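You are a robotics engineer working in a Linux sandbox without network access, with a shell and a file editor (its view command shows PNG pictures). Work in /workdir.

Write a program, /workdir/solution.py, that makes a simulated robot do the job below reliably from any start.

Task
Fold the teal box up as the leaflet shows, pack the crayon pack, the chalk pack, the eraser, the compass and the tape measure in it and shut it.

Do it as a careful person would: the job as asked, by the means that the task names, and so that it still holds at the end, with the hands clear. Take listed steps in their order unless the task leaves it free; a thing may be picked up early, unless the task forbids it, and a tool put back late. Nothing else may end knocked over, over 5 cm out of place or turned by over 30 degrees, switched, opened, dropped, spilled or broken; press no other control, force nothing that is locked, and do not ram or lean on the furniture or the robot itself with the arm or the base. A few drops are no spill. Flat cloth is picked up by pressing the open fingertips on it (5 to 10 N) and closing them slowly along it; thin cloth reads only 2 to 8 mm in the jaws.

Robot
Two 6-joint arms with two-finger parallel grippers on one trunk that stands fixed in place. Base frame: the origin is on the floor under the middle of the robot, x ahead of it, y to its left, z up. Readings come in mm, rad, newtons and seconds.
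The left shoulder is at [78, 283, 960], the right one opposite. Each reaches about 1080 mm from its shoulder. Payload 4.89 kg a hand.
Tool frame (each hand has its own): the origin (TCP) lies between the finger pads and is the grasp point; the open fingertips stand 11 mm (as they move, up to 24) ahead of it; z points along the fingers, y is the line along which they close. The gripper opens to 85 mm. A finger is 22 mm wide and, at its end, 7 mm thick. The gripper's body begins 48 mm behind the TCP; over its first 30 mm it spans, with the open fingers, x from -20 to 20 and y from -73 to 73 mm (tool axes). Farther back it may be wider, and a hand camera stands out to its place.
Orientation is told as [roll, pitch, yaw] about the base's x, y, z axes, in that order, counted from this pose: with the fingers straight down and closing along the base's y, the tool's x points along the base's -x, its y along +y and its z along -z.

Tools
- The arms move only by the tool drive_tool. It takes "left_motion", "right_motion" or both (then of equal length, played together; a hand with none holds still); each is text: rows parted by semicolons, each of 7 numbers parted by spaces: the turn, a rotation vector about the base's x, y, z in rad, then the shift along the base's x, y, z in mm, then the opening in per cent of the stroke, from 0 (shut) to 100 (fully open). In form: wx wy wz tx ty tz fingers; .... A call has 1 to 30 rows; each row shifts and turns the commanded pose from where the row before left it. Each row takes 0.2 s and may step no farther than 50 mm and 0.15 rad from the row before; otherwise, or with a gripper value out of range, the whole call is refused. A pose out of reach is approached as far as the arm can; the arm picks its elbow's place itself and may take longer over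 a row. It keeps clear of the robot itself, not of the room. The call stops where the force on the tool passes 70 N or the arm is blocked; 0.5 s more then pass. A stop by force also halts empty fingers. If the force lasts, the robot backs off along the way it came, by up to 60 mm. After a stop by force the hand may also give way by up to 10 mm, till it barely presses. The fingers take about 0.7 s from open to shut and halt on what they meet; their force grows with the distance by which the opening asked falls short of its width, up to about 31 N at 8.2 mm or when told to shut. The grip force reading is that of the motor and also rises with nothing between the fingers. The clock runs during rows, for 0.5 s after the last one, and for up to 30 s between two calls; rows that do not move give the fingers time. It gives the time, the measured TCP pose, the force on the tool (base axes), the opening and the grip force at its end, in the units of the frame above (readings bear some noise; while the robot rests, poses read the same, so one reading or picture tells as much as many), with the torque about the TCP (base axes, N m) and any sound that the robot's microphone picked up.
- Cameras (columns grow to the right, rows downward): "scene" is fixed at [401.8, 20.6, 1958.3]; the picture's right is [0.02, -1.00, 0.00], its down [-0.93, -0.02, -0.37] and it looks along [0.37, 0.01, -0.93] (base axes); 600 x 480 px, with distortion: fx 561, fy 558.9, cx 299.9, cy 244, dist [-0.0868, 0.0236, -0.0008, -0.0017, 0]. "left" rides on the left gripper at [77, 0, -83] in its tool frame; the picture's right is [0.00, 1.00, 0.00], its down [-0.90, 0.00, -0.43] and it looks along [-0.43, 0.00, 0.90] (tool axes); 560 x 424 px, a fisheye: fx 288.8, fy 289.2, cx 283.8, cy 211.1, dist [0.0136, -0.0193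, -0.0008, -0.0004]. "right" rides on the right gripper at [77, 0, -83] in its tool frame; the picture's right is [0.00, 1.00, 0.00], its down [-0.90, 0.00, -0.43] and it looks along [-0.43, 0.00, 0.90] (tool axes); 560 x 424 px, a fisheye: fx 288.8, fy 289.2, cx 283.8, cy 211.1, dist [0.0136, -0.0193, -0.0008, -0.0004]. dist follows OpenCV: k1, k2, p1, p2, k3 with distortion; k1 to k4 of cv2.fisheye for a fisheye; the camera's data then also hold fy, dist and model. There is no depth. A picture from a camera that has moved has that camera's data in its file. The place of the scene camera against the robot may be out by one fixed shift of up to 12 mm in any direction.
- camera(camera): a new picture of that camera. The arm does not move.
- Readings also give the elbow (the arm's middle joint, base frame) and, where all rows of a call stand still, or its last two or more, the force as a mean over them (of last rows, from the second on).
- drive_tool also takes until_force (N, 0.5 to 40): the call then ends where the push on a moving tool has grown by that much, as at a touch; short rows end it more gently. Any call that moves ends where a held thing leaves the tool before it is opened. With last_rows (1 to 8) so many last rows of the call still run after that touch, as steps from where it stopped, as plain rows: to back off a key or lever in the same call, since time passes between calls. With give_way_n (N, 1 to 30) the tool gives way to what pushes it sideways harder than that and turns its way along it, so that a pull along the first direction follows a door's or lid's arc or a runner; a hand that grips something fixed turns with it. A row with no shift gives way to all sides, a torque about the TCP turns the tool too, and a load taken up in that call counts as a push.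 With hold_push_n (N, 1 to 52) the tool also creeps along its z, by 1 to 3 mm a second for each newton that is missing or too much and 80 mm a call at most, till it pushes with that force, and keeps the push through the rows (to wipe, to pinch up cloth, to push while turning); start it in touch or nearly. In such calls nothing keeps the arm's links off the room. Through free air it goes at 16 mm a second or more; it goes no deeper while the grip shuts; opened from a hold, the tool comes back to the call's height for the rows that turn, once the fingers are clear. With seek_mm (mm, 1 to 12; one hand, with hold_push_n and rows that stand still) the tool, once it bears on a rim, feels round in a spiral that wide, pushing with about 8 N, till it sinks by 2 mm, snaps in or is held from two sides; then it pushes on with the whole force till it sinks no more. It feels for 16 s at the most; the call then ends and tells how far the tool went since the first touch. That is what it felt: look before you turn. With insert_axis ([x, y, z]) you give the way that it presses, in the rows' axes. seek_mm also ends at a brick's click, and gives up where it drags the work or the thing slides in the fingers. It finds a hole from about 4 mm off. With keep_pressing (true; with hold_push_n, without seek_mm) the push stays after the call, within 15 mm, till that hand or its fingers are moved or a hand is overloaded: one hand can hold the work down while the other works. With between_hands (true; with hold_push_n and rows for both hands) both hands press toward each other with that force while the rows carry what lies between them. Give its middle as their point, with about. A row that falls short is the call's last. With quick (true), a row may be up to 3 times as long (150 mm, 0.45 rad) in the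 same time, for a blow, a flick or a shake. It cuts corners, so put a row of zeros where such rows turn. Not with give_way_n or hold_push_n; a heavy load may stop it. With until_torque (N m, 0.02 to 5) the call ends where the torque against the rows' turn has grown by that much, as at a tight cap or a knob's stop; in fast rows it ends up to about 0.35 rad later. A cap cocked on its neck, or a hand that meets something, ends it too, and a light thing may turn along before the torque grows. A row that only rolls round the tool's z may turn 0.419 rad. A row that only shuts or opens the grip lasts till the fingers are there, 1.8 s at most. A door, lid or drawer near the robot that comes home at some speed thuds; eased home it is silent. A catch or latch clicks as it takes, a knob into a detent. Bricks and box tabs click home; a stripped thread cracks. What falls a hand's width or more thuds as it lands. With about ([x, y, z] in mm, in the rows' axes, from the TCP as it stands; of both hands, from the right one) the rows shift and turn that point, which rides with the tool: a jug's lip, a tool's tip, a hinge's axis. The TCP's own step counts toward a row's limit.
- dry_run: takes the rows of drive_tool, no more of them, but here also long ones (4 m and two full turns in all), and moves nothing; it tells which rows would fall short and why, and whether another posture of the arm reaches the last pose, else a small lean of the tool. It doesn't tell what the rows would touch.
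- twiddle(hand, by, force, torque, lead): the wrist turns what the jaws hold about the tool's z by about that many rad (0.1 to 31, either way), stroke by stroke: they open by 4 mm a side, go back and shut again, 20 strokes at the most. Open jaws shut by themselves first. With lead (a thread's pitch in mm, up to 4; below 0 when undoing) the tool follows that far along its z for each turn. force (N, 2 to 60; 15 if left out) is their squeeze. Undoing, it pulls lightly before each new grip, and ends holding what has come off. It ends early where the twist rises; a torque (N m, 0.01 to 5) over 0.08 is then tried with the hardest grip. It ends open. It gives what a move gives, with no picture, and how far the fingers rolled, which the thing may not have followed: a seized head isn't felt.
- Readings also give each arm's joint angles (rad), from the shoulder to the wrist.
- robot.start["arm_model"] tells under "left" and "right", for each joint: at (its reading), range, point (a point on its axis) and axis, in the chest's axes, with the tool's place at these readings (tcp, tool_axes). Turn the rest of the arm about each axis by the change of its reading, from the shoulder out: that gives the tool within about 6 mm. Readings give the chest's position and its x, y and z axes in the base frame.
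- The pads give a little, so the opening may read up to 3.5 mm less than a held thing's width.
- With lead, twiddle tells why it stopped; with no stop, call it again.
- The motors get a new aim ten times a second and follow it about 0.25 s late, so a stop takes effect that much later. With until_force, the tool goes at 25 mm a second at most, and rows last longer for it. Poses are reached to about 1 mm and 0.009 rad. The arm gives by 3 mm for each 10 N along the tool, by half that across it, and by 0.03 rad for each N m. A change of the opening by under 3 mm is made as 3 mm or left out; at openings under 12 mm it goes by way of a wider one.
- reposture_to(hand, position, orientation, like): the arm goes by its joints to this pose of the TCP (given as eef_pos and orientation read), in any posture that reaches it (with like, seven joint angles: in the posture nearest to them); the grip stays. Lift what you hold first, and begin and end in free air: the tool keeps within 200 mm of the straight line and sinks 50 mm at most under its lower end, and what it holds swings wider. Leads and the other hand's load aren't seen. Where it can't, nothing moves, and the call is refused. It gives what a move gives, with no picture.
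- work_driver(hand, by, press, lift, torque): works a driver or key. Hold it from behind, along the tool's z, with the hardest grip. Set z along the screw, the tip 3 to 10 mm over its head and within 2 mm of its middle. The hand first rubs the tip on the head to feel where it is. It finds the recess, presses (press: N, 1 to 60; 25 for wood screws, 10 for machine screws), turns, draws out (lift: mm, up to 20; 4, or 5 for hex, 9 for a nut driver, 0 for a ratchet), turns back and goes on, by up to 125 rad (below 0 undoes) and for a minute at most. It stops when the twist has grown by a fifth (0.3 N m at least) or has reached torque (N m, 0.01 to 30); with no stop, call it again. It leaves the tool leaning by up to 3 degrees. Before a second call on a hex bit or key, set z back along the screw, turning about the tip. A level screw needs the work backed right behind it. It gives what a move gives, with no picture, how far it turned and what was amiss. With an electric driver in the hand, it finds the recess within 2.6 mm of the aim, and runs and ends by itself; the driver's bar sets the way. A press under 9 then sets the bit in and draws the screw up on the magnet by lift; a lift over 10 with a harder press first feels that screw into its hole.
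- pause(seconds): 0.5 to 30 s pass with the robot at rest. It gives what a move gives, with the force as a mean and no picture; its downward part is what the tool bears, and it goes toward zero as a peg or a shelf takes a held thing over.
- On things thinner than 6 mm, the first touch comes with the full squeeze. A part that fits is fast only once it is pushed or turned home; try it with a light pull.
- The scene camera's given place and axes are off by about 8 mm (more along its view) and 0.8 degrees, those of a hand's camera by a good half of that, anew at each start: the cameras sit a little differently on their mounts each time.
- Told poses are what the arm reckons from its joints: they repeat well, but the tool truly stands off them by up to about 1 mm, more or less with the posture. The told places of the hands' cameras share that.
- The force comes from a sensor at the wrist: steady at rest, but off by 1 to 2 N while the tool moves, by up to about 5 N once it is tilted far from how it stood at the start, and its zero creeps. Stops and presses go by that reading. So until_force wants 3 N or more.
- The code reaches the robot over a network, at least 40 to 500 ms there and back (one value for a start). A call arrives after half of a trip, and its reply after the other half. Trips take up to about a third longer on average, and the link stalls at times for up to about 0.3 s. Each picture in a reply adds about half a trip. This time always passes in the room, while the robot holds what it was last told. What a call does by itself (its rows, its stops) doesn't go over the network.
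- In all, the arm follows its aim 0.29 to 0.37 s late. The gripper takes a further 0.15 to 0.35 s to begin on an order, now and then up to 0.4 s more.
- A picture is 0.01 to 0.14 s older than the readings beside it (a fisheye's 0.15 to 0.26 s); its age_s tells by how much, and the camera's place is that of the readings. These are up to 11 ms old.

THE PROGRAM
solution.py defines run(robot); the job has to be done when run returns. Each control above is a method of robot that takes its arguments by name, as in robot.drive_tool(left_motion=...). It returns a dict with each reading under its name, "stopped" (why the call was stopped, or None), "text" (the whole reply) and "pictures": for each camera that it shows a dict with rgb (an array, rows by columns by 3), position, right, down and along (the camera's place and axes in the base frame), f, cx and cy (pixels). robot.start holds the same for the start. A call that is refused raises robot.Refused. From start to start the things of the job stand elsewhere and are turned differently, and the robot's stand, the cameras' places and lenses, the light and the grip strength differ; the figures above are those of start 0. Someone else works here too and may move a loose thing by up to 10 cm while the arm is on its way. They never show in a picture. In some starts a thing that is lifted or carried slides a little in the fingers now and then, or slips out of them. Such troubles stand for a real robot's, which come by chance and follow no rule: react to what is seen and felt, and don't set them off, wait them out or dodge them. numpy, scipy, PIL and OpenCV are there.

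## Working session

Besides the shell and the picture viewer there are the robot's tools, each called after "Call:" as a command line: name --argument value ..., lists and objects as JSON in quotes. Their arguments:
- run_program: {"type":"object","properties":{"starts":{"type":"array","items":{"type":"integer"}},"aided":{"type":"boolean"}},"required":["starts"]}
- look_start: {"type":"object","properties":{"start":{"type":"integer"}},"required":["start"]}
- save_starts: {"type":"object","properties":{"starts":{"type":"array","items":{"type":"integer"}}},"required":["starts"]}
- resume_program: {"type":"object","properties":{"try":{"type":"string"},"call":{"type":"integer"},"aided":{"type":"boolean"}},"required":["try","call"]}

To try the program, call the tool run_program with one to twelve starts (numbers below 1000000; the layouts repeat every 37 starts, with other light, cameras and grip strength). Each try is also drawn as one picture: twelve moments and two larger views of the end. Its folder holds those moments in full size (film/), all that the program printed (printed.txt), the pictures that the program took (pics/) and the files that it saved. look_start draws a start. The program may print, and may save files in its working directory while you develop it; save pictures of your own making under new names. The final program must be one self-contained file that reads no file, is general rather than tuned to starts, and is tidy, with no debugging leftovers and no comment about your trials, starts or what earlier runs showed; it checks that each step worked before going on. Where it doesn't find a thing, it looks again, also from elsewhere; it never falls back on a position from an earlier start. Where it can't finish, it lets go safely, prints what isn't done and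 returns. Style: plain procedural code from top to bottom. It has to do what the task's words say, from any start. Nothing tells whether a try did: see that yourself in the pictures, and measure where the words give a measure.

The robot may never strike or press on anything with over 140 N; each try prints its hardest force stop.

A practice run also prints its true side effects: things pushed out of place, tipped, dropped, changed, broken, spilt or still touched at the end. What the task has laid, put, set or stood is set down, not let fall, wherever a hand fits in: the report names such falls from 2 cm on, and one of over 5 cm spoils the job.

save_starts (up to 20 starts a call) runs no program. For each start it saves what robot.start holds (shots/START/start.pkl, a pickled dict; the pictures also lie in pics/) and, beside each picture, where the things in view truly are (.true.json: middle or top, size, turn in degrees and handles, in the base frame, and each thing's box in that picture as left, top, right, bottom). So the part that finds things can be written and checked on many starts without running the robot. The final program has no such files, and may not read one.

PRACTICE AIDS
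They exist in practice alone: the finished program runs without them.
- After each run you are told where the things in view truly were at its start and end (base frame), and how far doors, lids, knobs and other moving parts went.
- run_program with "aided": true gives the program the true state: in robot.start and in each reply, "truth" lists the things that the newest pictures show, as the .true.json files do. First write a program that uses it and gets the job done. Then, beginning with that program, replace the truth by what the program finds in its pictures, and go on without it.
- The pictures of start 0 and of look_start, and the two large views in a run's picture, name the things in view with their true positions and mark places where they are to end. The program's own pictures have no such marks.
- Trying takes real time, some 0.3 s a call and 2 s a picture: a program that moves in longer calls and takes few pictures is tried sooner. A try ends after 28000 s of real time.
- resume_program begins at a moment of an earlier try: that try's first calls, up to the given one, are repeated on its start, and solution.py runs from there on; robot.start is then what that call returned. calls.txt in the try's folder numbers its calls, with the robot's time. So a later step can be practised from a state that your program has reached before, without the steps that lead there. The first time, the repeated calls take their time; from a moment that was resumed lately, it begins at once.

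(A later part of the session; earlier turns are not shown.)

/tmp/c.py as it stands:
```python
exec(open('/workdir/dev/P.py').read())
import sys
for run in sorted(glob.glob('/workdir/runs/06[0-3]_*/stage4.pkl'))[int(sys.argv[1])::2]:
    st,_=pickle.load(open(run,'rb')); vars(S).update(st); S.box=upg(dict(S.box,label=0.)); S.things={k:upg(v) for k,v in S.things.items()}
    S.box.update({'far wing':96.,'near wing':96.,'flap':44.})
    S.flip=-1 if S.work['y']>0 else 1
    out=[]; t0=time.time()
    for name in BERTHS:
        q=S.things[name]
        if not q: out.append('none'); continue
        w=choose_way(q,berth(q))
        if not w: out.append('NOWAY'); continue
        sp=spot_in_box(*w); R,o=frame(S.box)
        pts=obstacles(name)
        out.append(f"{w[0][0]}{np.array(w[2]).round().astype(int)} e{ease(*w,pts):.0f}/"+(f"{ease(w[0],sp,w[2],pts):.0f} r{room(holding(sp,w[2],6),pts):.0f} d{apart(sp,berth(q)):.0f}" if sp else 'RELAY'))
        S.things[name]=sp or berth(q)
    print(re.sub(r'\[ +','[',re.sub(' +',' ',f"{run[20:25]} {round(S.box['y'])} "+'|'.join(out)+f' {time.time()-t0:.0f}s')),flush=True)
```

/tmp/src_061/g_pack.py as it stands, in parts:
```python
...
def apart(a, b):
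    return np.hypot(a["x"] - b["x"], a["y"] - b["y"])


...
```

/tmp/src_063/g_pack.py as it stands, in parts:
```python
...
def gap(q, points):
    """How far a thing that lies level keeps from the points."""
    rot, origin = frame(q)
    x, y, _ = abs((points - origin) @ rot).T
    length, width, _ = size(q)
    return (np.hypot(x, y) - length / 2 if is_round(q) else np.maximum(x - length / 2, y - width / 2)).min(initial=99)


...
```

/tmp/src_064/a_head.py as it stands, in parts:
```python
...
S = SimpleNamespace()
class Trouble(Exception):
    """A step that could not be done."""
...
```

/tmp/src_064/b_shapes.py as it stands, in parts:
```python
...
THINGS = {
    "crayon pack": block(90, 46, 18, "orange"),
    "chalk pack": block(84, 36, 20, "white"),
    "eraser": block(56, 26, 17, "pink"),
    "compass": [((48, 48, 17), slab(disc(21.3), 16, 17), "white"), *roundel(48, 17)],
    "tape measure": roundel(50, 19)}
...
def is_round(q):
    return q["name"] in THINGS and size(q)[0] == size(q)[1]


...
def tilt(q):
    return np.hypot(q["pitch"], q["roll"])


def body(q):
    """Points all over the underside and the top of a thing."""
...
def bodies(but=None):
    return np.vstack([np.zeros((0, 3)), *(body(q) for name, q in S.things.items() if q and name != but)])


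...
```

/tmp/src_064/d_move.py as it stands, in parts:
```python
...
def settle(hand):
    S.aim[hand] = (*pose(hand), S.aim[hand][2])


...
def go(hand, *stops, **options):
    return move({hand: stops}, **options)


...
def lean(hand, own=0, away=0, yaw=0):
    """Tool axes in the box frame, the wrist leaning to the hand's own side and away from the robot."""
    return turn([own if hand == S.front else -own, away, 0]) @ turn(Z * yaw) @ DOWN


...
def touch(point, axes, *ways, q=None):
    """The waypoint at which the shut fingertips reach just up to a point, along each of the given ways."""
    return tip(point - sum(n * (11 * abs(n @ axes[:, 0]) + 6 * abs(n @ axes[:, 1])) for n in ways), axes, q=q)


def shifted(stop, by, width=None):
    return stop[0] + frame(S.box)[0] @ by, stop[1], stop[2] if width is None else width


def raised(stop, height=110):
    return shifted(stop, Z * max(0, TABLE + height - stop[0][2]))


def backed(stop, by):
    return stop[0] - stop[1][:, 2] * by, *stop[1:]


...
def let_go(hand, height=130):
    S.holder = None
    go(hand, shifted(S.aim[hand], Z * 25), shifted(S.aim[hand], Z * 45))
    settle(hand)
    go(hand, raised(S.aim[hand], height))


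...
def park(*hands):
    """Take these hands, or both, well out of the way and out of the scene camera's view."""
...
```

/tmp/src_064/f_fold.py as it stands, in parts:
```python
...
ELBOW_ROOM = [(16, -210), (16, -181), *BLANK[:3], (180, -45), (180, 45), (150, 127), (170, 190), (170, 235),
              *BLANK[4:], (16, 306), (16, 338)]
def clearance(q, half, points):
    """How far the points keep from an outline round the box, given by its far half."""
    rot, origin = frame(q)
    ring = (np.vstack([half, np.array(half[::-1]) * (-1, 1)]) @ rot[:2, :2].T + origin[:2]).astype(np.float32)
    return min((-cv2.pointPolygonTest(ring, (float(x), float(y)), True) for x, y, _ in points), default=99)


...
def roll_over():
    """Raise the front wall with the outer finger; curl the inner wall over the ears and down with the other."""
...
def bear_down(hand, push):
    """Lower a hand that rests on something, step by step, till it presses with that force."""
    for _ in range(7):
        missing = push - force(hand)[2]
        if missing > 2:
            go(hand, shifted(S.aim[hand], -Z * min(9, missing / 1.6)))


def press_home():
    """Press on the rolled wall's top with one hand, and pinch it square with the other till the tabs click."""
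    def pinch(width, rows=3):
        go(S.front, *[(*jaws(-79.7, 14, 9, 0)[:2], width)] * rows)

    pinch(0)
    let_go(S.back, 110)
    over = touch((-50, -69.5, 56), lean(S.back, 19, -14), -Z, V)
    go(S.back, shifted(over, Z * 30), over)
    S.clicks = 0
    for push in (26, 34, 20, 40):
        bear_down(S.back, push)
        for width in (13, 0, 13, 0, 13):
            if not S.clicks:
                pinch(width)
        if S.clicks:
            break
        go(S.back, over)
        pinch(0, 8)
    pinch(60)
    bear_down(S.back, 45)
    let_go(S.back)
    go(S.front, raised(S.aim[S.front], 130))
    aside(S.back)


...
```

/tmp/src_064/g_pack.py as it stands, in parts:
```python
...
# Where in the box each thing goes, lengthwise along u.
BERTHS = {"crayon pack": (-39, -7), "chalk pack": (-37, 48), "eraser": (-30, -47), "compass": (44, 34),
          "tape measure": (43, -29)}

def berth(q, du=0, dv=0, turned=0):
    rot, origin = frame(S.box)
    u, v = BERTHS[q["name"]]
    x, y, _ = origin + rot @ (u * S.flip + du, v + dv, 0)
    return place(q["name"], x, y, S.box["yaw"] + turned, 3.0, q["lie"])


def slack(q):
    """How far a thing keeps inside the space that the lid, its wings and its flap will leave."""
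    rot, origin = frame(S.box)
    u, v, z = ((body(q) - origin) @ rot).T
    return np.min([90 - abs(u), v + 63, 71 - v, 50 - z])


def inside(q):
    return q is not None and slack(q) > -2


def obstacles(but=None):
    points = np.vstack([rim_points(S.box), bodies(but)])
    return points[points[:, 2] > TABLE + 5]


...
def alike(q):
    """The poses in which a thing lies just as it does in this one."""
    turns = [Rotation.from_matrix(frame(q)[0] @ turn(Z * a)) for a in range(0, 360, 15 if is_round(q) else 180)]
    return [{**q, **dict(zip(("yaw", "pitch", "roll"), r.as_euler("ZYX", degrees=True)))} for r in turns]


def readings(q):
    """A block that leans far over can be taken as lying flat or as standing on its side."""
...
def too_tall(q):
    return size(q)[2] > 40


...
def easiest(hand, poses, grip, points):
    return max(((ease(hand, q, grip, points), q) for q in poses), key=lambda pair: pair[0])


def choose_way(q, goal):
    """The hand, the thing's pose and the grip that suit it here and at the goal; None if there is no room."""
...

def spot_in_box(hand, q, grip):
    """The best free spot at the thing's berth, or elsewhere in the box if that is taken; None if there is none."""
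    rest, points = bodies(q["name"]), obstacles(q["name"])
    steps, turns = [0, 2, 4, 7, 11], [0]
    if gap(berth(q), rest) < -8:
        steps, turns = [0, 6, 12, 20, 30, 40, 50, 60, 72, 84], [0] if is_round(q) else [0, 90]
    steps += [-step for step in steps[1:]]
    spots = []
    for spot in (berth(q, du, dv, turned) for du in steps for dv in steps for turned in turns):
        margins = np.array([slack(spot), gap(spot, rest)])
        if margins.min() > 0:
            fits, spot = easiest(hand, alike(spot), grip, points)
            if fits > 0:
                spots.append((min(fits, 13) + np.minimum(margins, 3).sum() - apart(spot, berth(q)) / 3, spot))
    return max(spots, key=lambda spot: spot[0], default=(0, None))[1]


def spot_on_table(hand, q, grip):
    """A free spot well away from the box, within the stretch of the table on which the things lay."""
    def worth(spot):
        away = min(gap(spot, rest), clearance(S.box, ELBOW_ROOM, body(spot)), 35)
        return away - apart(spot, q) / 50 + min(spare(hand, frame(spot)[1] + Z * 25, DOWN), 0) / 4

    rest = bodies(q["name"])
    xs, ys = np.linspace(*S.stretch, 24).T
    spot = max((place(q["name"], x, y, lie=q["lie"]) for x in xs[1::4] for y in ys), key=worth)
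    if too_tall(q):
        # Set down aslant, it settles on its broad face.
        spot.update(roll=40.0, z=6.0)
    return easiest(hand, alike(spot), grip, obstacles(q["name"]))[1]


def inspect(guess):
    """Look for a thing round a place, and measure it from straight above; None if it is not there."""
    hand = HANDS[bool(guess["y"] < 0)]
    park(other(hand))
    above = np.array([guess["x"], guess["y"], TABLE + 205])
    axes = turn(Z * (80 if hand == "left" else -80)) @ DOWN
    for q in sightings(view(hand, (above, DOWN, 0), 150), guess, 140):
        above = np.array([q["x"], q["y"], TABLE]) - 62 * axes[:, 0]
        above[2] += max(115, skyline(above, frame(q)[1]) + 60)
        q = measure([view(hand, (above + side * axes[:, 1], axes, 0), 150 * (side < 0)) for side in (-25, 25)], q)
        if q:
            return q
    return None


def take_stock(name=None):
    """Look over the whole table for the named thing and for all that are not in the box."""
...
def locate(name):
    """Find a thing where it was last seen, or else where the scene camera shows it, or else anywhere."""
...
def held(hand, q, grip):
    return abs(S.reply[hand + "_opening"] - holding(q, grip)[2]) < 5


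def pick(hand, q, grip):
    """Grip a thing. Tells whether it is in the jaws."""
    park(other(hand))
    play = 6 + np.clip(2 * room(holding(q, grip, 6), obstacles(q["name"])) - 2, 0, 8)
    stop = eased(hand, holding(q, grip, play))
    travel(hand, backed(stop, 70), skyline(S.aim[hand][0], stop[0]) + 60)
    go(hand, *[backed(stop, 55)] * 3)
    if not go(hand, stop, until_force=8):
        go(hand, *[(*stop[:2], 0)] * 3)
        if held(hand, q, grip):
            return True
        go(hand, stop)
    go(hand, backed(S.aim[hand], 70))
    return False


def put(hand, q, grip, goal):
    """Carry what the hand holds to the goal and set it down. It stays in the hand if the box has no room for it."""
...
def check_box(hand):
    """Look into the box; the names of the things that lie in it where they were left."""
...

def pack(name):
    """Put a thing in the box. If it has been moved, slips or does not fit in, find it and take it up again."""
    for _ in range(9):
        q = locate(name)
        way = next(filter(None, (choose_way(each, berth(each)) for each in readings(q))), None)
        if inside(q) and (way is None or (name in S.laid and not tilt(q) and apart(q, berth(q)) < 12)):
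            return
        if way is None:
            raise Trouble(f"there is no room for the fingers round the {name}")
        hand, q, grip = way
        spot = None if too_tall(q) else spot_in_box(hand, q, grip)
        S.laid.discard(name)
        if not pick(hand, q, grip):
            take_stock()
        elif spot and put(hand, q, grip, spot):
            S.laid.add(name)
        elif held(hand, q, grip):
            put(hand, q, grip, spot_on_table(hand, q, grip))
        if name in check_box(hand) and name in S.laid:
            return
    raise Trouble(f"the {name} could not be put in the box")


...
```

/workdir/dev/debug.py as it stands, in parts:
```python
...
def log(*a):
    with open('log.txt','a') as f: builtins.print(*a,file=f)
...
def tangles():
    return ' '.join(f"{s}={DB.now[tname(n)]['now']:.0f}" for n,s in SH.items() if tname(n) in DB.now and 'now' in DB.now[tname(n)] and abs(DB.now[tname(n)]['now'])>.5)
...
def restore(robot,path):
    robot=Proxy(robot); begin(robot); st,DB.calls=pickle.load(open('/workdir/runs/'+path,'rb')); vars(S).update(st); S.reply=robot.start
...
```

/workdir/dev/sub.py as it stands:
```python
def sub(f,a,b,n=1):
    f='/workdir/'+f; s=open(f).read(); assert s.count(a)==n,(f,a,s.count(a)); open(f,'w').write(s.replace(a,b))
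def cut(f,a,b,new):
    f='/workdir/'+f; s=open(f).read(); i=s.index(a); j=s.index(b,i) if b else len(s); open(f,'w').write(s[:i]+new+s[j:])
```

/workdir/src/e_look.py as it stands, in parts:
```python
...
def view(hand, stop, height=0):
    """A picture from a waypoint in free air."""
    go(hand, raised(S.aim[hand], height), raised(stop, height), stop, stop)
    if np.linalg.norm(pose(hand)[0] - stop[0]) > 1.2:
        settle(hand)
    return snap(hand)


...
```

```bash
cd /workdir/dev; python3 - <<'E'
from sub import *
g='src/g_pack.py'
cut(g,'BERTHS = {','\n\n\ndef berth','''BERTHS = {"crayon pack": (-39, 45), "chalk pack": (-33, -13), "eraser": (-14, -48), "compass": (42, 41),
          "tape measure": (52, -13)}''')
cut(g,'def spot_in_box','def spot_on_table','''def spot_in_box(hand, q, grip, anywhere):
    """The best free spot about the thing's berth, or anywhere in the box; None if there is none."""
    rest, points, spots = bodies(q["name"]), obstacles(q["name"]), []
    steps = range(-120, 121, 5) if anywhere else range(-8, 9, 2)
    turns = [0, 90] if anywhere and not is_round(q) else [0]
    for spot in (berth(q, du, dv, turned) for du in steps for dv in steps for turned in turns):
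        margins = np.array([slack(spot), gap(spot, rest)])
        if margins.min() > 0:
            fits, spot = easiest(hand, alike(spot), grip, points)
            if fits > 0:
                spots.append((min(fits, 14) + np.minimum(margins, 3).sum() - apart(spot, berth(q)) / 2, spot))
    return max(spots, key=lambda spot: spot[0], default=(0, None))[1]


''')
sub(g,'''def inspect(guess):''','''def plan_move(q, anywhere=False):
    """The hand, the thing's pose, the grip and the spot for its next move; None if there is no room for that."""
    way = next(filter(None, (choose_way(each, berth(each)) for each in readings(q))), None)
    spot = way and (spot_on_table(*way) if too_tall(way[1]) else spot_in_box(*way, anywhere))
    return spot and (*way, spot)


def inspect(guess):''')
cut(g,'def pack(name):',None,'''def put_away(name):
    """Move a thing to a free spot on the table. Tells whether there was room to grip it."""
    q = locate(name)
    way = choose_way(q, q)
    if way and pick(*way):
        S.laid.discard(name)
        put(*way, spot_on_table(*way))
    return way is not None


def make_room(q):
    """Take away a thing that keeps this one from being gripped or from its berth. Tells whether there was one."""
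    for name in reversed(BERTHS):
        if S.things[name] and name != q["name"]:
            neighbour, S.things[name] = S.things[name], None
            helps = plan_move(q)
            S.things[name] = neighbour
            if helps and put_away(name):
                return True
    return False


def pack(name):
    """Put a thing in the box. If it has been moved, slips or does not fit in, find it and take it up again."""
    for attempt in range(9):
        q = locate(name)
        if inside(q) and name in S.laid and not tilt(q) and apart(q, berth(q)) < 12:
            return
        way = plan_move(q)
        if not way and attempt < 5 and make_room(q):
            check_box(S.front)
            continue
        way = way or plan_move(q, anywhere=True)
        if not way and inside(q):
            S.laid.add(name)
            return
        if not way:
            raise Trouble(f"there is no room to move the {name}")
        hand, q, grip, spot = way
        S.laid.discard(name)
        if not pick(hand, q, grip):
            take_stock()
        elif put(hand, q, grip, spot) and inside(spot):
            S.laid.add(name)
        elif held(hand, q, grip):
            put(hand, q, grip, spot_on_table(hand, q, grip))
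        if name in check_box(hand) and name in S.laid:
            return
    raise Trouble(f"the {name} could not be put in the box")


def pack_all():
    S.flip = -1 if S.work["y"] > 0 else 1
    for _ in range(5):
        there = check_box(S.front)
        missing = [name for name in BERTHS if name not in there or name not in S.laid]
        if not missing:
            return
        for name in missing:
            pack(name)
    if S.laid != set(BERTHS):
        raise Trouble("not all things are in the box")


def clear_away():
    """Move any thing that has come to lie too near the box back to the side."""
    for name in list(THINGS) * 2:
        if S.things[name] and clearance(S.box, ELBOW_ROOM, body(S.things[name])) < 2:
            put_away(name)
    park()
''')
sub(g,'''    go(hand, *[backed(stop, 55)] * 3)
''','''    go(hand, *[backed(stop, 55)] * 3)
    settle(hand)
''')
sub(g,'''    if held(hand, q, grip):
        go(hand, (point - Z * 5''','''    settle(hand)
    if held(hand, q, grip):
        go(hand, (point - Z * 5''')
f='src/f_fold.py'
cut(f,'    over = touch((-50, -69.5','    let_go(S.back)\n    go(S.front, raised(S.aim[S.front], 130))','''    S.clicks = 0
    go(S.back, shifted(over(-67.5), Z * 30))
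    for push, v in ((26, -67.5), (32, -66), (22, -68), (38, -64.5)):
        go(S.back, over(v))
        pinch(0, 8)
        for width in (13, 0) * 4:
            if not S.clicks:
                bear_down(S.back, push)
                pinch(width)
        if S.clicks:
            pinch(60)
            bear_down(S.back, 45)
            break
''')
sub(f,'''    pinch(0)
    let_go(S.back, 110)
''','''    def over(v):
        return touch((-50, v, 56), lean(S.back, 19, -14), -Z, V)

    pinch(0)
    let_go(S.back, 110)
''')
sub(f,'''    let_go(S.back)
    go(S.front, raised(S.aim[S.front], 130))''','''    let_go(S.back)
    pinch(60)
    go(S.front, raised(S.aim[S.front], 130))''')
E
sed -n '/^def press_home/,/^def fold_front/p' ../src/f_fold.py
```

```text
def press_home():
    """Press on the rolled wall's top with one hand, and pinch it square with the other till the tabs click."""
    def pinch(width, rows=3):
        go(S.front, *[(*jaws(-79.7, 14, 9, 0)[:2], width)] * rows)

    def over(v):
        return touch((-50, v, 56), lean(S.back, 19, -14), -Z, V)

    pinch(0)
    let_go(S.back, 110)
    S.clicks = 0
    go(S.back, shifted(over(-67.5), Z * 30))
    for push, v in ((26, -67.5), (32, -66), (22, -68), (38, -64.5)):
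        go(S.back, over(v))
        pinch(0, 8)
        for width in (13, 0) * 4:
            if not S.clicks:
                bear_down(S.back, push)
                pinch(width)
        if S.clicks:
            pinch(60)
            bear_down(S.back, 45)
            break
    let_go(S.back)
    pinch(60)
    go(S.front, raised(S.aim[S.front], 130))
    aside(S.back)


def fold_front():
```

```bash
cd /workdir; cat > dev/extra.py <<'E'
def run(robot):
    restore(robot,'064_start3/look155.pkl'); roll_over(); press_home(); log('DONE',S.clicks,tangles())
E
dev/b 3; sed -i 's/^        sp=spot_in_box(\*w); /        sp=spot_in_box(*w,False); /' /tmp/c.py; (python3 /tmp/c.py 0 > /tmp/c0.txt 2>&1 &); sed -n 150,158p runs/064_start3/calls.txt | cut -c1-120
```

```text
150 355.5 s drive_tool
151 358.4 s drive_tool
152 360.1 s drive_tool
153 361.6 s drive_tool
154 363.7 s drive_tool
155 364.0 s camera
156 366.6 s drive_tool
157 369.9 s drive_tool
158 371.2 s drive_tool
```

Call:
resume_program --try "064_start3" --call 155 --aided true

```text
start 3: the program ran to its end; ended at 441 s after 48 calls; force stops 0; side effects: none; picture: runs/065_start3/film.png
truly, at the start (base frame, mm): teal box middle [812.0, -67.0, 741.0], turned 0.0 degrees; crayon pack middle [844.0, 332.0, 749.0], turned 158.0 degrees; teal box inside top [812.0, -66.0, 743.0], turned 0.0 degrees; chalk pack middle [738.0, 352.0, 750.0], turned -94.0 degrees; eraser middle [911.0, -321.0, 748.0], turned -29.0 degrees; compass middle [814.0, -328.0, 748.0], turned 69.0 degrees; tape measure middle [950.0, -482.0, 749.0], turned -7.0 degrees; teal box left lid wing middle [698.0, 132.0, 741.0], turned to 0.0 degrees (shut 90.0, open 0.0); teal box left back ear middle [687.0, 33.0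, 741.0], turned to 0.0 degrees (shut 90.0, open 0.0); teal box left front ear middle [686.0, -169.0, 741.0], turned to -0.0 degrees (shut 90.0, open 0.0); teal box inner wall middle [811.0, -223.0, 741.0], turned to -0.0 degrees (shut 90.0, open 0.0); teal box wall top middle [811.0, -196.0, 741.0], turned to -0.0 degrees (shut 90.0, open 0.0); teal box left side middle [686.0, -67.0, 741.0], turned to 0.0 degrees (shut 90.0, open 0.0); teal box front wall middle [811.0, -168.0, 741.0], turned to -0.0 degrees (shut 90.0, open 0.0); teal box lid middle [813.0, 129.0, 741.0], turned to 0.0 degrees (shut 90.0, open 0.0); teal box lid flap middle [813.0, 220.0, 741.0], turned to 0.0 degrees (shut 90.0, open 0.0)
truly, at the end (base frame, mm): teal box middle [780.0, -56.0, 741.0], turned 0.0 degrees; crayon pack middle [844.0, 332.0, 749.0], turned 158.0 degrees; teal box inside top [780.0, -54.0, 743.0], turned 0.0 degrees; chalk pack middle [738.0, 352.0, 750.0], turned -94.0 degrees; eraser middle [911.0, -321.0, 748.0], turned -29.0 degrees; compass middle [814.0, -328.0, 748.0], turned 69.0 degrees; tape measure middle [950.0, -482.0, 749.0], turned -7.0 degrees; teal box wall top middle [780.0, -130.0, 789.0], turned to 93.2 degrees (shut 90.0, open 0.0); teal box front wall middle [780.0, -133.0, 766.0], turned to 89.4 degrees (shut 90.0, open 0.0); teal box inner wall middle [780.0, -126.0, 766.0], turned to 85.9 degrees (shut 90.0, open 0.0); teal box right side middle [881.0, -56.0, 766.0], turned to 90.6 degrees (shut 90.0, open 0.0); teal box left front ear middle [708.0, -130.0, 765.0], turned to 89.6 degrees (shut 90.0, open 0.0); teal box right back ear middle [854.0, 20.0, 765.0], turned to 85.4 degrees (shut 90.0, open 0.0); teal box left side middle [678.0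, -57.0, 766.0], turned to 90.5 degrees (shut 90.0, open 0.0); teal box back wall middle [779.0, 45.0, 741.0], turned to -0.0 degrees (shut 90.0, open 0.0); teal box left back ear middle [705.0, 19.0, 765.0], turned to 86.1 degrees (shut 90.0, open 0.0)
truly, parts that move: teal box left lid wing turns from 90 (shut) to 0 (open) degrees: 0 at the start, 0 to 0 on the way, 0 at the end; teal box left back ear turns from 90 (shut) to 0 (open) degrees: 0 at the start, -38.4 to 150.3 on the way, 86.1 at the end; teal box left front ear turns from 90 (shut) to 0 (open) degrees: -0 at the start, -38.4 to 151.4 on the way, 89.6 at the end; teal box inner wall turns from 90 (shut) to 0 (open) degrees: -0 at the start, -0 to 139.3 on the way, 85.9 at the end; teal box wall top turns from 90 (shut) to 0 (open) degrees: -0 at the start, -0 to 95.1 on the way, 93.2 at the end; teal box left side turns from 90 (shut) to 0 (open) degrees: 0 at the start, 0 to 149.1 on the way, 90.5 at the end; teal box front wall turns from 90 (shut) to 0 (open) degrees: -0 at the start, -0.2 to 90.7 on the way, 89.4 at the end; teal box lid turns from 90 (shut) to 0 (open) degrees: 0 at the start, -0.3 to 0 on the way, -0.2 at the end
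```

```bash
cd /workdir; tail -22 runs/065_start3/log.txt | cut -c1-190; cat /tmp/c0.txt
```

```text
 m183 407s let_go:553 l[ -2.7  58.5 110.4] F[0.2 0.6 0.4] o0.0 Fs=91 Ns=91 Ffe=90 Fbe=86 Nbe=86 fw=91 top=58 in=121 d(2.2,0.7,0.1) 
 m184 409s press_home:978 l[-55.8 -65.9 113.2] F[1.1 0.9 1.3] o0.0 Fs=91 Ns=91 Ffe=90 Nfe=90 Fbe=86 Nbe=86 fw=91 top=58 in=121 d(2.2,0.7,0.1) 
 m185 410s press_home:980 l[-56.1 -66.1  83.4] F[0.9 0.8 0.9] o0.0 Fs=91 Ns=91 Ffe=90 Nfe=90 Fbe=86 Nbe=86 fw=91 top=58 in=121 d(2.2,-0.3,0.1) 
 m186 412s pinch:970 r[ 76.7 -75.6  40.9] F[0.3 0.6 6.8] o9.3 Fs=91 Ns=91 Ffe=90 Nfe=90 Fbe=86 Nbe=86 fw=91 top=59 in=121 d(2.2,-0.3,0.1) 
 m187 414s bear_down:964 l[-56.  -65.7  78.6] F[0.1 1.7 8.9] o0.0 Fs=91 Ns=91 Ffe=90 Nfe=90 Fbe=86 Nbe=86 fw=91 top=59 in=121 d(2.2,-0.3,0.1) 
 m188 415s bear_down:964 l[-56.  -65.7  78.2] F[-2.3  2.9 23.7] o0.0 Fs=91 Ns=91 Ffe=90 Nfe=90 Fbe=86 Nbe=86 fw=90 top=59 in=120 d(2.2,-0.3,0.1) 
 m189 416s bear_down:964 l[-55.9 -65.7  78.1] F[-2.6  3.1 25.8] o0.0 Fs=91 Ns=91 Ffe=90 Nfe=90 Fbe=86 Nbe=86 fw=90 top=60 in=120 d(2.2,-0.3,0.1) 
 m190 419s pinch:970 r[ 76.7 -75.5  40.9] F[ 0.6  0.5 -0.1] o13.3 Fs=91 Ns=91 Ffe=90 Nfe=90 Fbe=86 Nbe=86 fw=90 top=70 in=106 d(2.2,-0.3,0.1) 
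 m191 420s pinch:970 r[ 76.5 -75.8  40.6] F[-1.5  0.9 -0.1] o9.3 Fs=91 Ns=91 Ffe=90 Nfe=90 Fbe=86 Nbe=86 fw=90 top=70 in=110 d(2.2,-0.3,0.1) 
 m192 422s pinch:970 r[ 76.9 -75.8  40.9] F[0.6 0.  0. ] o13.3 Fs=91 Ns=90 Ffe=90 Nfe=90 Fbe=85 Nbe=86 fw=90 top=79 in=100 d(3.2,-0.3,0.1) 
 m193 424s bear_down:964 l[-55.4 -66.   76.1] F[-3.1  3.2 25.6] o0.0 Fs=91 Ns=90 Ffe=90 Nfe=90 Fbe=85 Nbe=86 fw=90 top=81 in=98 d(3.2,-0.3,0.1) heard: click, click
 m194 425s pinch:970 r[ 76.5 -76.   40.7] F[ 1.1 -1.5 -0.2] o9.6 Fs=91 Ns=90 Ffe=90 Nfe=90 Fbe=85 Nbe=86 fw=90 top=82 in=99 d(3.2,-0.3,0.1) 
 m195 428s pinch:970 r[ 76.6 -75.6  40.8] F[ 0.4  0.2 -0.3] o60.5 Fs=91 Ns=90 Ffe=90 Nfe=90 Fbe=85 Nbe=86 fw=90 top=82 in=99 d(3.2,-0.3,0.1) 
 m196 429s bear_down:964 l[-55.2 -66.5  74.5] F[-3.8  3.9 39.4] o0.0 Fs=91 Ns=90 Ffe=90 Nfe=90 Fbe=85 Nbe=86 fw=90 top=95 in=86 d(3.2,-0.3,0.1) 
 m197 430s bear_down:964 l[-55.1 -66.4  74.3] F[-5.4  3.8 44.7] o0.0 Fs=91 Ns=90 Ffe=90 Nfe=90 Fbe=85 Nbe=86 fw=90 top=95 in=85 d(3.2,-0.3,0.1) 
 m198 431s let_go:551 l[-56.  -65.9  94.2] F[1.  1.  0.9] o0.0 Fs=91 Ns=90 Ffe=90 Nfe=90 Fbe=85 Nbe=86 fw=89 top=93 in=86 d(3.2,-0.3,0.1) 
 m199 432s let_go:553 l[-55.6 -65.7 130. ] F[0.9 0.8 1.3] o0.0 Fs=91 Ns=90 Ffe=90 Nfe=90 Fbe=85 Nbe=86 fw=89 top=93 in=86 d(3.2,-0.3,0.1) 
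 m200 435s pinch:970 r[ 76.  -75.9  41.1] F[0.6 0.  0.1] o60.5 Fs=91 Ns=90 Ffe=90 Nfe=90 Fbe=85 Nbe=86 fw=89 top=93 in=86 d(3.2,-0.3,0.1) 
 m201 436s press_home:992 r[ 75.1 -75.7 129.5] F[ 0.6 -0.2 -0.3] o60.5 Fs=91 Ns=90 Ffe=90 Nfe=90 Fbe=85 Nbe=86 fw=89 top=93 in=86 d(3.2,-0.3,0.1) 
 m202 440s aside:558 l[-59.5 364.3 224.1] F[-0.2 -0.4  0.4] o0.0 Fs=91 Ns=90 Ffe=90 Nfe=90 Fbe=85 fw=89 top=93 in=86 d(3.2,-0.3,0.1) 
 m203 441s aside:558 l[-59.6 364.3 224.3] F[ 0.4 -0.3  0.5] o0.0 Fs=91 Ns=90 Ffe=90 Nfe=90 Fbe=85 fw=89 top=93 in=86 d(3.2,-0.3,0.1) 
DONE 2 Fs=91 Ns=90 Ffe=90 Nfe=90 Fbe=85 fw=89 top=93 in=86
art17 -122 l[0 0 0 2] e19/19 r11 d0|l[0 0 0 2] e18/15 r5 d0|r[90 0 6 2] e19/14 r4 d0|r[0 0 0 2] e19/18 r7 d0|r[0 0 -18 2] e19/15 r5 d0 2s
art5/ -36 l[0 0 0 2] e19/19 r9 d0|l[0 0 0 2] e18/15 r5 d0|r[90 0 6 2] e18/14 r4 d0|r[0 0 0 2] e19/17 r6 d0|r[0 0 -18 2] e19/15 r5 d0 2s
art0/ -17 l[0 0 0 2] e19/19 r11 d0|l[0 0 0 2] e19/15 r5 d0|r[90 0 6 2] e18/14 r4 d0|r[0 0 0 2] e19/18 r7 d0|r[0 0 -18 2] e19/15 r5 d0 2s
art10 60 l[0 0 0 2] e19/19 r9 d0|l[0 0 0 2] e19/15 r5 d0|r[90 0 6 2] e19/14 r4 d0|r[0 0 0 2] e19/17 r7 d0|r[0 0 18 2] e18/16 r5 d0 2s
art12 -86 l[0 0 0 2] e19/19 r10 d0|l[0 0 0 2] e18/15 r5 d0|r[90 0 6 2] e18/14 r4 d0|r[0 0 0 2] e19/18 r7 d0|r[0 0 -18 2] e19/15 r5 d0 2s
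art14 109 l[0 0 0 2] e18/19 r9 d0|l[0 0 0 2] e18/15 r5 d0|r[90 0 6 2] e18/15 r4 d0|r[0 0 0 2] e19/17 r7 d0|none 1s
art4/ -31 l[0 0 0 2] e19/19 r11 d0|l[0 0 0 2] e19/15 r5 d0|r[90 0 6 2] e19/14 r4 d0|r[0 0 0 2] e19/18 r7 d0|r[0 0 -18 2] e19/15 r5 d0 2s
art8/ 28 l[0 0 0 2] e19/19 r9 d0|l[0 0 0 2] e19/15 r5 d0|r[90 0 6 2] e19/14 r4 d0|r[0 0 0 2] e19/17 r7 d0|r[0 0 18 2] e19/16 r5 d0 2s
art11 -29 l[0 0 0 2] e18/19 r11 d0|l[0 0 0 2] e19/15 r5 d0|r[90 0 6 2] e18/14 r4 d0|r[0 0 -6 2] e19/16 r5 d0|r[0 0 -18 2] e19/15 r5 d0 2s
art14 113 l[0 0 0 2] e18/19 r9 d0|l[0 0 0 2] e18/15 r5 d0|r[90 0 6 2] e18/15 r4 d0|r[0 0 0 2] e19/17 r7 d0|r[0 0 12 7] e19/16 r6 d0 2s
art6/ -27 l[0 0 0 2] e18/19 r10 d0|l[0 0 0 2] e19/15 r5 d0|r[90 0 6 2] e18/14 r4 d0|r[0 0 -6 2] e19/16 r5 d0|r[0 0 -18 2] e19/15 r5 d0 2s
art18 -23 l[0 0 0 2] e19/19 r10 d0|l[0 0 0 2] e19/15 r5 d0|r[90 0 6 2] e18/14 r4 d0|r[0 0 0 2] e19/16 r5 d0|r[0 0 -18 2] e19/15 r5 d0 2s
art21 -22 l[0 0 0 2] e19/19 r11 d0|l[0 0 0 2] e19/15 r5 d0|r[90 0 -6 2] e19/14 r4 d0|r[0 0 0 2] e19/16 r5 d0|r[0 0 -18 2] e19/15 r5 d0 2s
art23 -10 l[0 0 0 2] e19/19 r10 d0|l[0 0 0 2] e18/15 r5 d0|r[90 0 6 2] e18/14 r4 d0|r[0 0 0 2] e19/17 r6 d0|r[0 0 -18 2] e19/15 r5 d0 2s
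art25 -126 l[0 0 0 2] e19/19 r11 d0|l[0 0 0 2] e18/15 r5 d0|r[90 0 6 2] e18/14 r4 d0|r[0 0 0 2] e19/17 r6 d0|r[0 0 -18 2] e19/15 r5 d0 2s
art27 -28 l[0 0 0 2] e18/19 r10 d0|l[0 0 0 2] e19/15 r5 d0|r[90 0 6 2] e18/14 r4 d0|r[0 0 0 2] e19/17 r6 d0|r[0 0 -18 2] e19/15 r5 d0 2s
art29 -52 l[0 0 0 2] e18/19 r11 d0|l[0 0 0 2] e18/15 r5 d0|r[90 0 6 2] e19/14 r4 d0|r[0 0 0 2] e19/17 r6 d0|r[0 0 -18 2] e19/15 r5 d0 2s
```

```bash
cd /workdir; rm dev/extra.py; cat src/c_see.py; awk 'length>120{print FILENAME": "FNR}' src/*.py
```

```text
# ---------------------------------------------------------------- seeing

def eye(pic, q):
    """Place and axes of a picture's camera, with the correction of its mount that q or S holds."""
    mount = np.array([q.get((pic["camera"], i), S.mounts.get((pic["camera"], i), 0.0)) for i in range(8)])
    axes = np.array([pic["right"], pic["down"], pic["along"]], float)
    return pic["position"] + mount[:3] @ axes + (*mount[6:], 0), turn(mount[3:6]) @ axes


def project(pic, q, points):
    origin, axes = eye(pic, q)
    x, y, z = np.moveaxis((points - origin) @ axes.T, -1, 0)
    k = pic["dist"]
    if pic["model"] == "fisheye":
        r = np.hypot(x, y) + 1e-9
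        t = np.arctan2(r, z)
        scale = t * np.polyval([k[3], k[2], k[1], k[0], 1], t * t) / r
        a, b = x * scale, y * scale
    else:
        x, y = x / z, y / z
        r = x * x + y * y
        scale = np.polyval([k[4], k[1], k[0], 1], r)
        a = x * scale + 2 * k[2] * x * y + k[3] * (r + 2 * x * x)
        b = y * scale + 2 * k[3] * x * y + k[2] * (r + 2 * y * y)
    return np.stack([pic["cx"] + pic["f"] * a, pic["cy"] + pic["fy"] * b], -1)


def sample(image, pixels, outside=0):
    pixels = pixels.astype(np.float32)
    return cv2.remap(image, pixels[..., 0], pixels[..., 1], cv2.INTER_LINEAR, borderValue=float(outside))


def ramp(value, low, high):
    return np.clip((value - low) / (high - low), 0, 1).astype(np.float32)


def prepare(pic, camera):
    """Add to a picture how much each pixel looks like each colour, and where the grippers hide things."""
    rgb = cv2.GaussianBlur(pic["rgb"].astype(np.float32), (0, 0), 0.7)
    hue = -np.diff(np.log(rgb + 6), axis=2)
    wood = rgb[(np.linalg.norm(hue + np.diff(np.log(WOOD)), axis=2) < 0.17) & (rgb[..., 0] > 70)]
    if len(wood) > 4000:
        rgb *= WOOD / np.median(wood, 0)
    red, green, blue = np.moveaxis(rgb, -1, 0)
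    teal = ramp((green - red) / (green + red + 12), 0.04, 0.34) * (blue > 0.7 * green - 3)
    rg, gb = np.log((red + 6) / (green + 6)), np.log((green + 6) / (blue + 6))
    like = {"orange": ramp(rg, 0.36, 0.52) * ramp(gb, 0.2, 0.4),
            "pink": ramp(rg - gb, 0.08, 0.3) * ramp(gb, 0.45, 0.3),
            "yellow": ramp(gb - 1.3 * rg, 0.2, 0.45) * ramp(gb, 0.35, 0.6),
            "white": ramp(rg, -0.6, -0.25) * ramp(rg + gb, 0.44, 0.2) * ramp(rg - gb, 0.35, 0.2) * ramp(green, 90, 150)}
    for tint in like.values():
        # Only a thing's top counts: its flanks are darker.
        tint *= ramp(red / np.maximum(70, cv2.dilate(red * tint, np.ones((15, 15)))), 0.35, 0.85)
    like["teal"] = teal
    dark = ((rgb.max(2) < 42) & (teal < 0.4)).astype(np.uint8)
    hidden = cv2.dilate(cv2.morphologyEx(dark, cv2.MORPH_OPEN, np.ones((7, 7))), np.ones((9, 9)))
    return dict(pic, camera=camera, like=like, chroma=(green + blue) / 2 - red, hidden=hidden)


def search(pic, q, reach, yaws):
    """Where, within reach of q and at one of the yaws, its silhouette matches best: (score, pose)."""
    cell, half, height = (2, 60, size(q)[2] - 4) if q["name"] in THINGS else (5, 330, 3)

    def grid(span):
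        x, y = np.meshgrid(*[np.arange(-(span // cell), span // cell + 1) * cell] * 2, indexing="ij")
        return np.stack([q["x"] + x, q["y"] + y, np.full(x.shape, TABLE + q["z"] + height)], -1)

    def silhouette(of, points):
        return cast(of, eye(pic, q)[0], points.reshape(-1, 3))[1].reshape(points.shape[:2]).astype(np.float32)

    area, patch = grid(half + reach), grid(half)
    seen = sample(pic["like"][colour(q)], project(pic, q, area), q["name"] in THINGS)
    for twin in S.things.values():
        if twin and twin["name"] != q["name"] and colour(q) in [tint for _, _, tint in THINGS[twin["name"]]]:
            seen[cv2.dilate(silhouette(twin, area), np.ones((7, 7))) > 0] = 0
    best = -1, q
    for yaw in yaws:
        mask = silhouette(dict(q, yaw=yaw), patch)
        ring = cv2.dilate(mask, np.ones((13, 13))) - cv2.dilate(mask, np.ones((5, 5)))
        scores = cv2.matchTemplate(seen, mask / mask.sum() - 2 * ring / ring.sum(), cv2.TM_CCORR)
        i, j = (np.array(np.unravel_index(scores.argmax(), scores.shape)) - len(scores) // 2) * cell
        if scores.max() > best[0]:
            best = float(scores.max()), dict(q, x=q["x"] + i, y=q["y"] + j, yaw=yaw)
    return best


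def rim_points(q, shift=0):
    return np.vstack([(shape.rim[:, :3] + shift * shape.rim[:, 3:]) @ rot.T + at for shape, rot, at in parts(q)])


def outline(pic, q):
    """The rim points at which the picture should show the colour end, and the way out of it."""
    origin, points = eye(pic, q)[0], rim_points(q)
    rays = points - origin
    dist = np.linalg.norm(rays, axis=1)
    across = np.cross(rays, rim_points(q, 1) - points)
    across /= np.linalg.norm(across, axis=1, keepdims=True) + 1e-9
    wide = across * (1.4 * dist / pic["f"])[:, None]
    depth, met = cast(q, origin, np.vstack([points - wide, points - across / 8, points + across / 8, points + wide]))
    depth, met = depth.reshape(4, -1), met.reshape(4, -1)
    sign = met[1].astype(int) - met[2]
    pixels = project(pic, q, points)
    keep = (sign != 0) & (met[0] == met[1]) & (met[2] == met[3]) & (abs(depth[1:3].min(0) - dist) < 5)
    keep &= sample(pic["hidden"], pixels[None], 1)[0] == 0
    tangent = project(pic, q, rim_points(q, 1)) - pixels
    out = tangent[:, ::-1] * (1, -1) / (np.linalg.norm(tangent, axis=1, keepdims=True) + 1e-9)
    out *= np.sign(((project(pic, q, points + across * sign[:, None]) - pixels) * out).sum(1))[:, None]
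    return np.flatnonzero(keep), pixels[keep], out[keep]


def edges(pic, q, pixels, out, reach):
    """How many pixels outward the colour really ends at each of these points; nan where it doesn't."""
    if not len(pixels):
        return np.zeros(0)
    offsets = np.arange(-reach - 3, reach + 3.1, 0.5)
    lines = pixels[:, None] + out[:, None] * offsets[:, None]
    like = sample(pic["like"][colour(q)], lines)
    fall = (like[:, :-6] - like[:, 6:])[:, 3:-3] * (sample(pic["hidden"], lines, 1)[:, 6:-6] == 0)
    at = (fall * (1 - 0.4 * abs(offsets[6:-6]) / reach)).argmax(1)
    rows = np.arange(len(at))[:, None]
    sharp = sample(pic["chroma"], lines) if colour(q) == "teal" else like
    near = at[:, None] + 6 + np.arange(-4, 5)
    slope = np.maximum(sharp[rows, near - 1] - sharp[rows, near + 1], 0) ** 2 + 1e-9
    return np.where(fall[rows[:, 0], at] > 0.35, (slope * offsets[near]).sum(1) / slope.sum(1), np.nan)


def agreement(pic, q, reach=2):
    """How many of the outline's points the picture bears out, and how many it should."""
    index, pixels, out = outline(pic, q)
    return int((abs(edges(pic, q, pixels, out, reach)) <= reach).sum()), len(index)


def fit(pics, q, spread, reaches=(12, 7, 4, 3, 2)):
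    """Adjust the entries of q named in spread, each about that unsure, till the outline meets the edges."""
    names, sigma = list(spread), np.array(list(spread.values()), float)
    prior, q = np.array([q[n] for n in names], float), dict(q)
    for reach in reaches:
        errors, slopes = [], []
        for pic in pics:
            index, pixels, out = outline(pic, q)
            offset = edges(pic, q, pixels, out, reach)
            ok = np.isfinite(offset)
            moved = [{**q, n: q[n] + 0.05} for n in names]
            shifts = [project(pic, m, rim_points(m)[index[ok]]) - pixels[ok] for m in moved]
            slopes.append(np.array([(s * out[ok]).sum(1) / 0.05 for s in shifts]).T)
            errors.append(offset[ok])
        errors, slopes = np.concatenate(errors), np.vstack(slopes)
        pull, change = (prior - [q[n] for n in names]) / sigma ** 2, np.zeros(len(names))
        for scale in (reach, reach / 2, reach / 4, reach / 4):
            weighted = slopes.T / (1 + ((errors - slopes @ change) / scale) ** 2) ** 2
            change = np.linalg.solve(weighted @ slopes + np.diag(sigma ** -2), weighted @ errors + pull)
        q.update({n: q[n] + c for n, c in zip(names, change)})
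    return q
```

```bash
cd /workdir; dev/b
```

```text
(no output)
```

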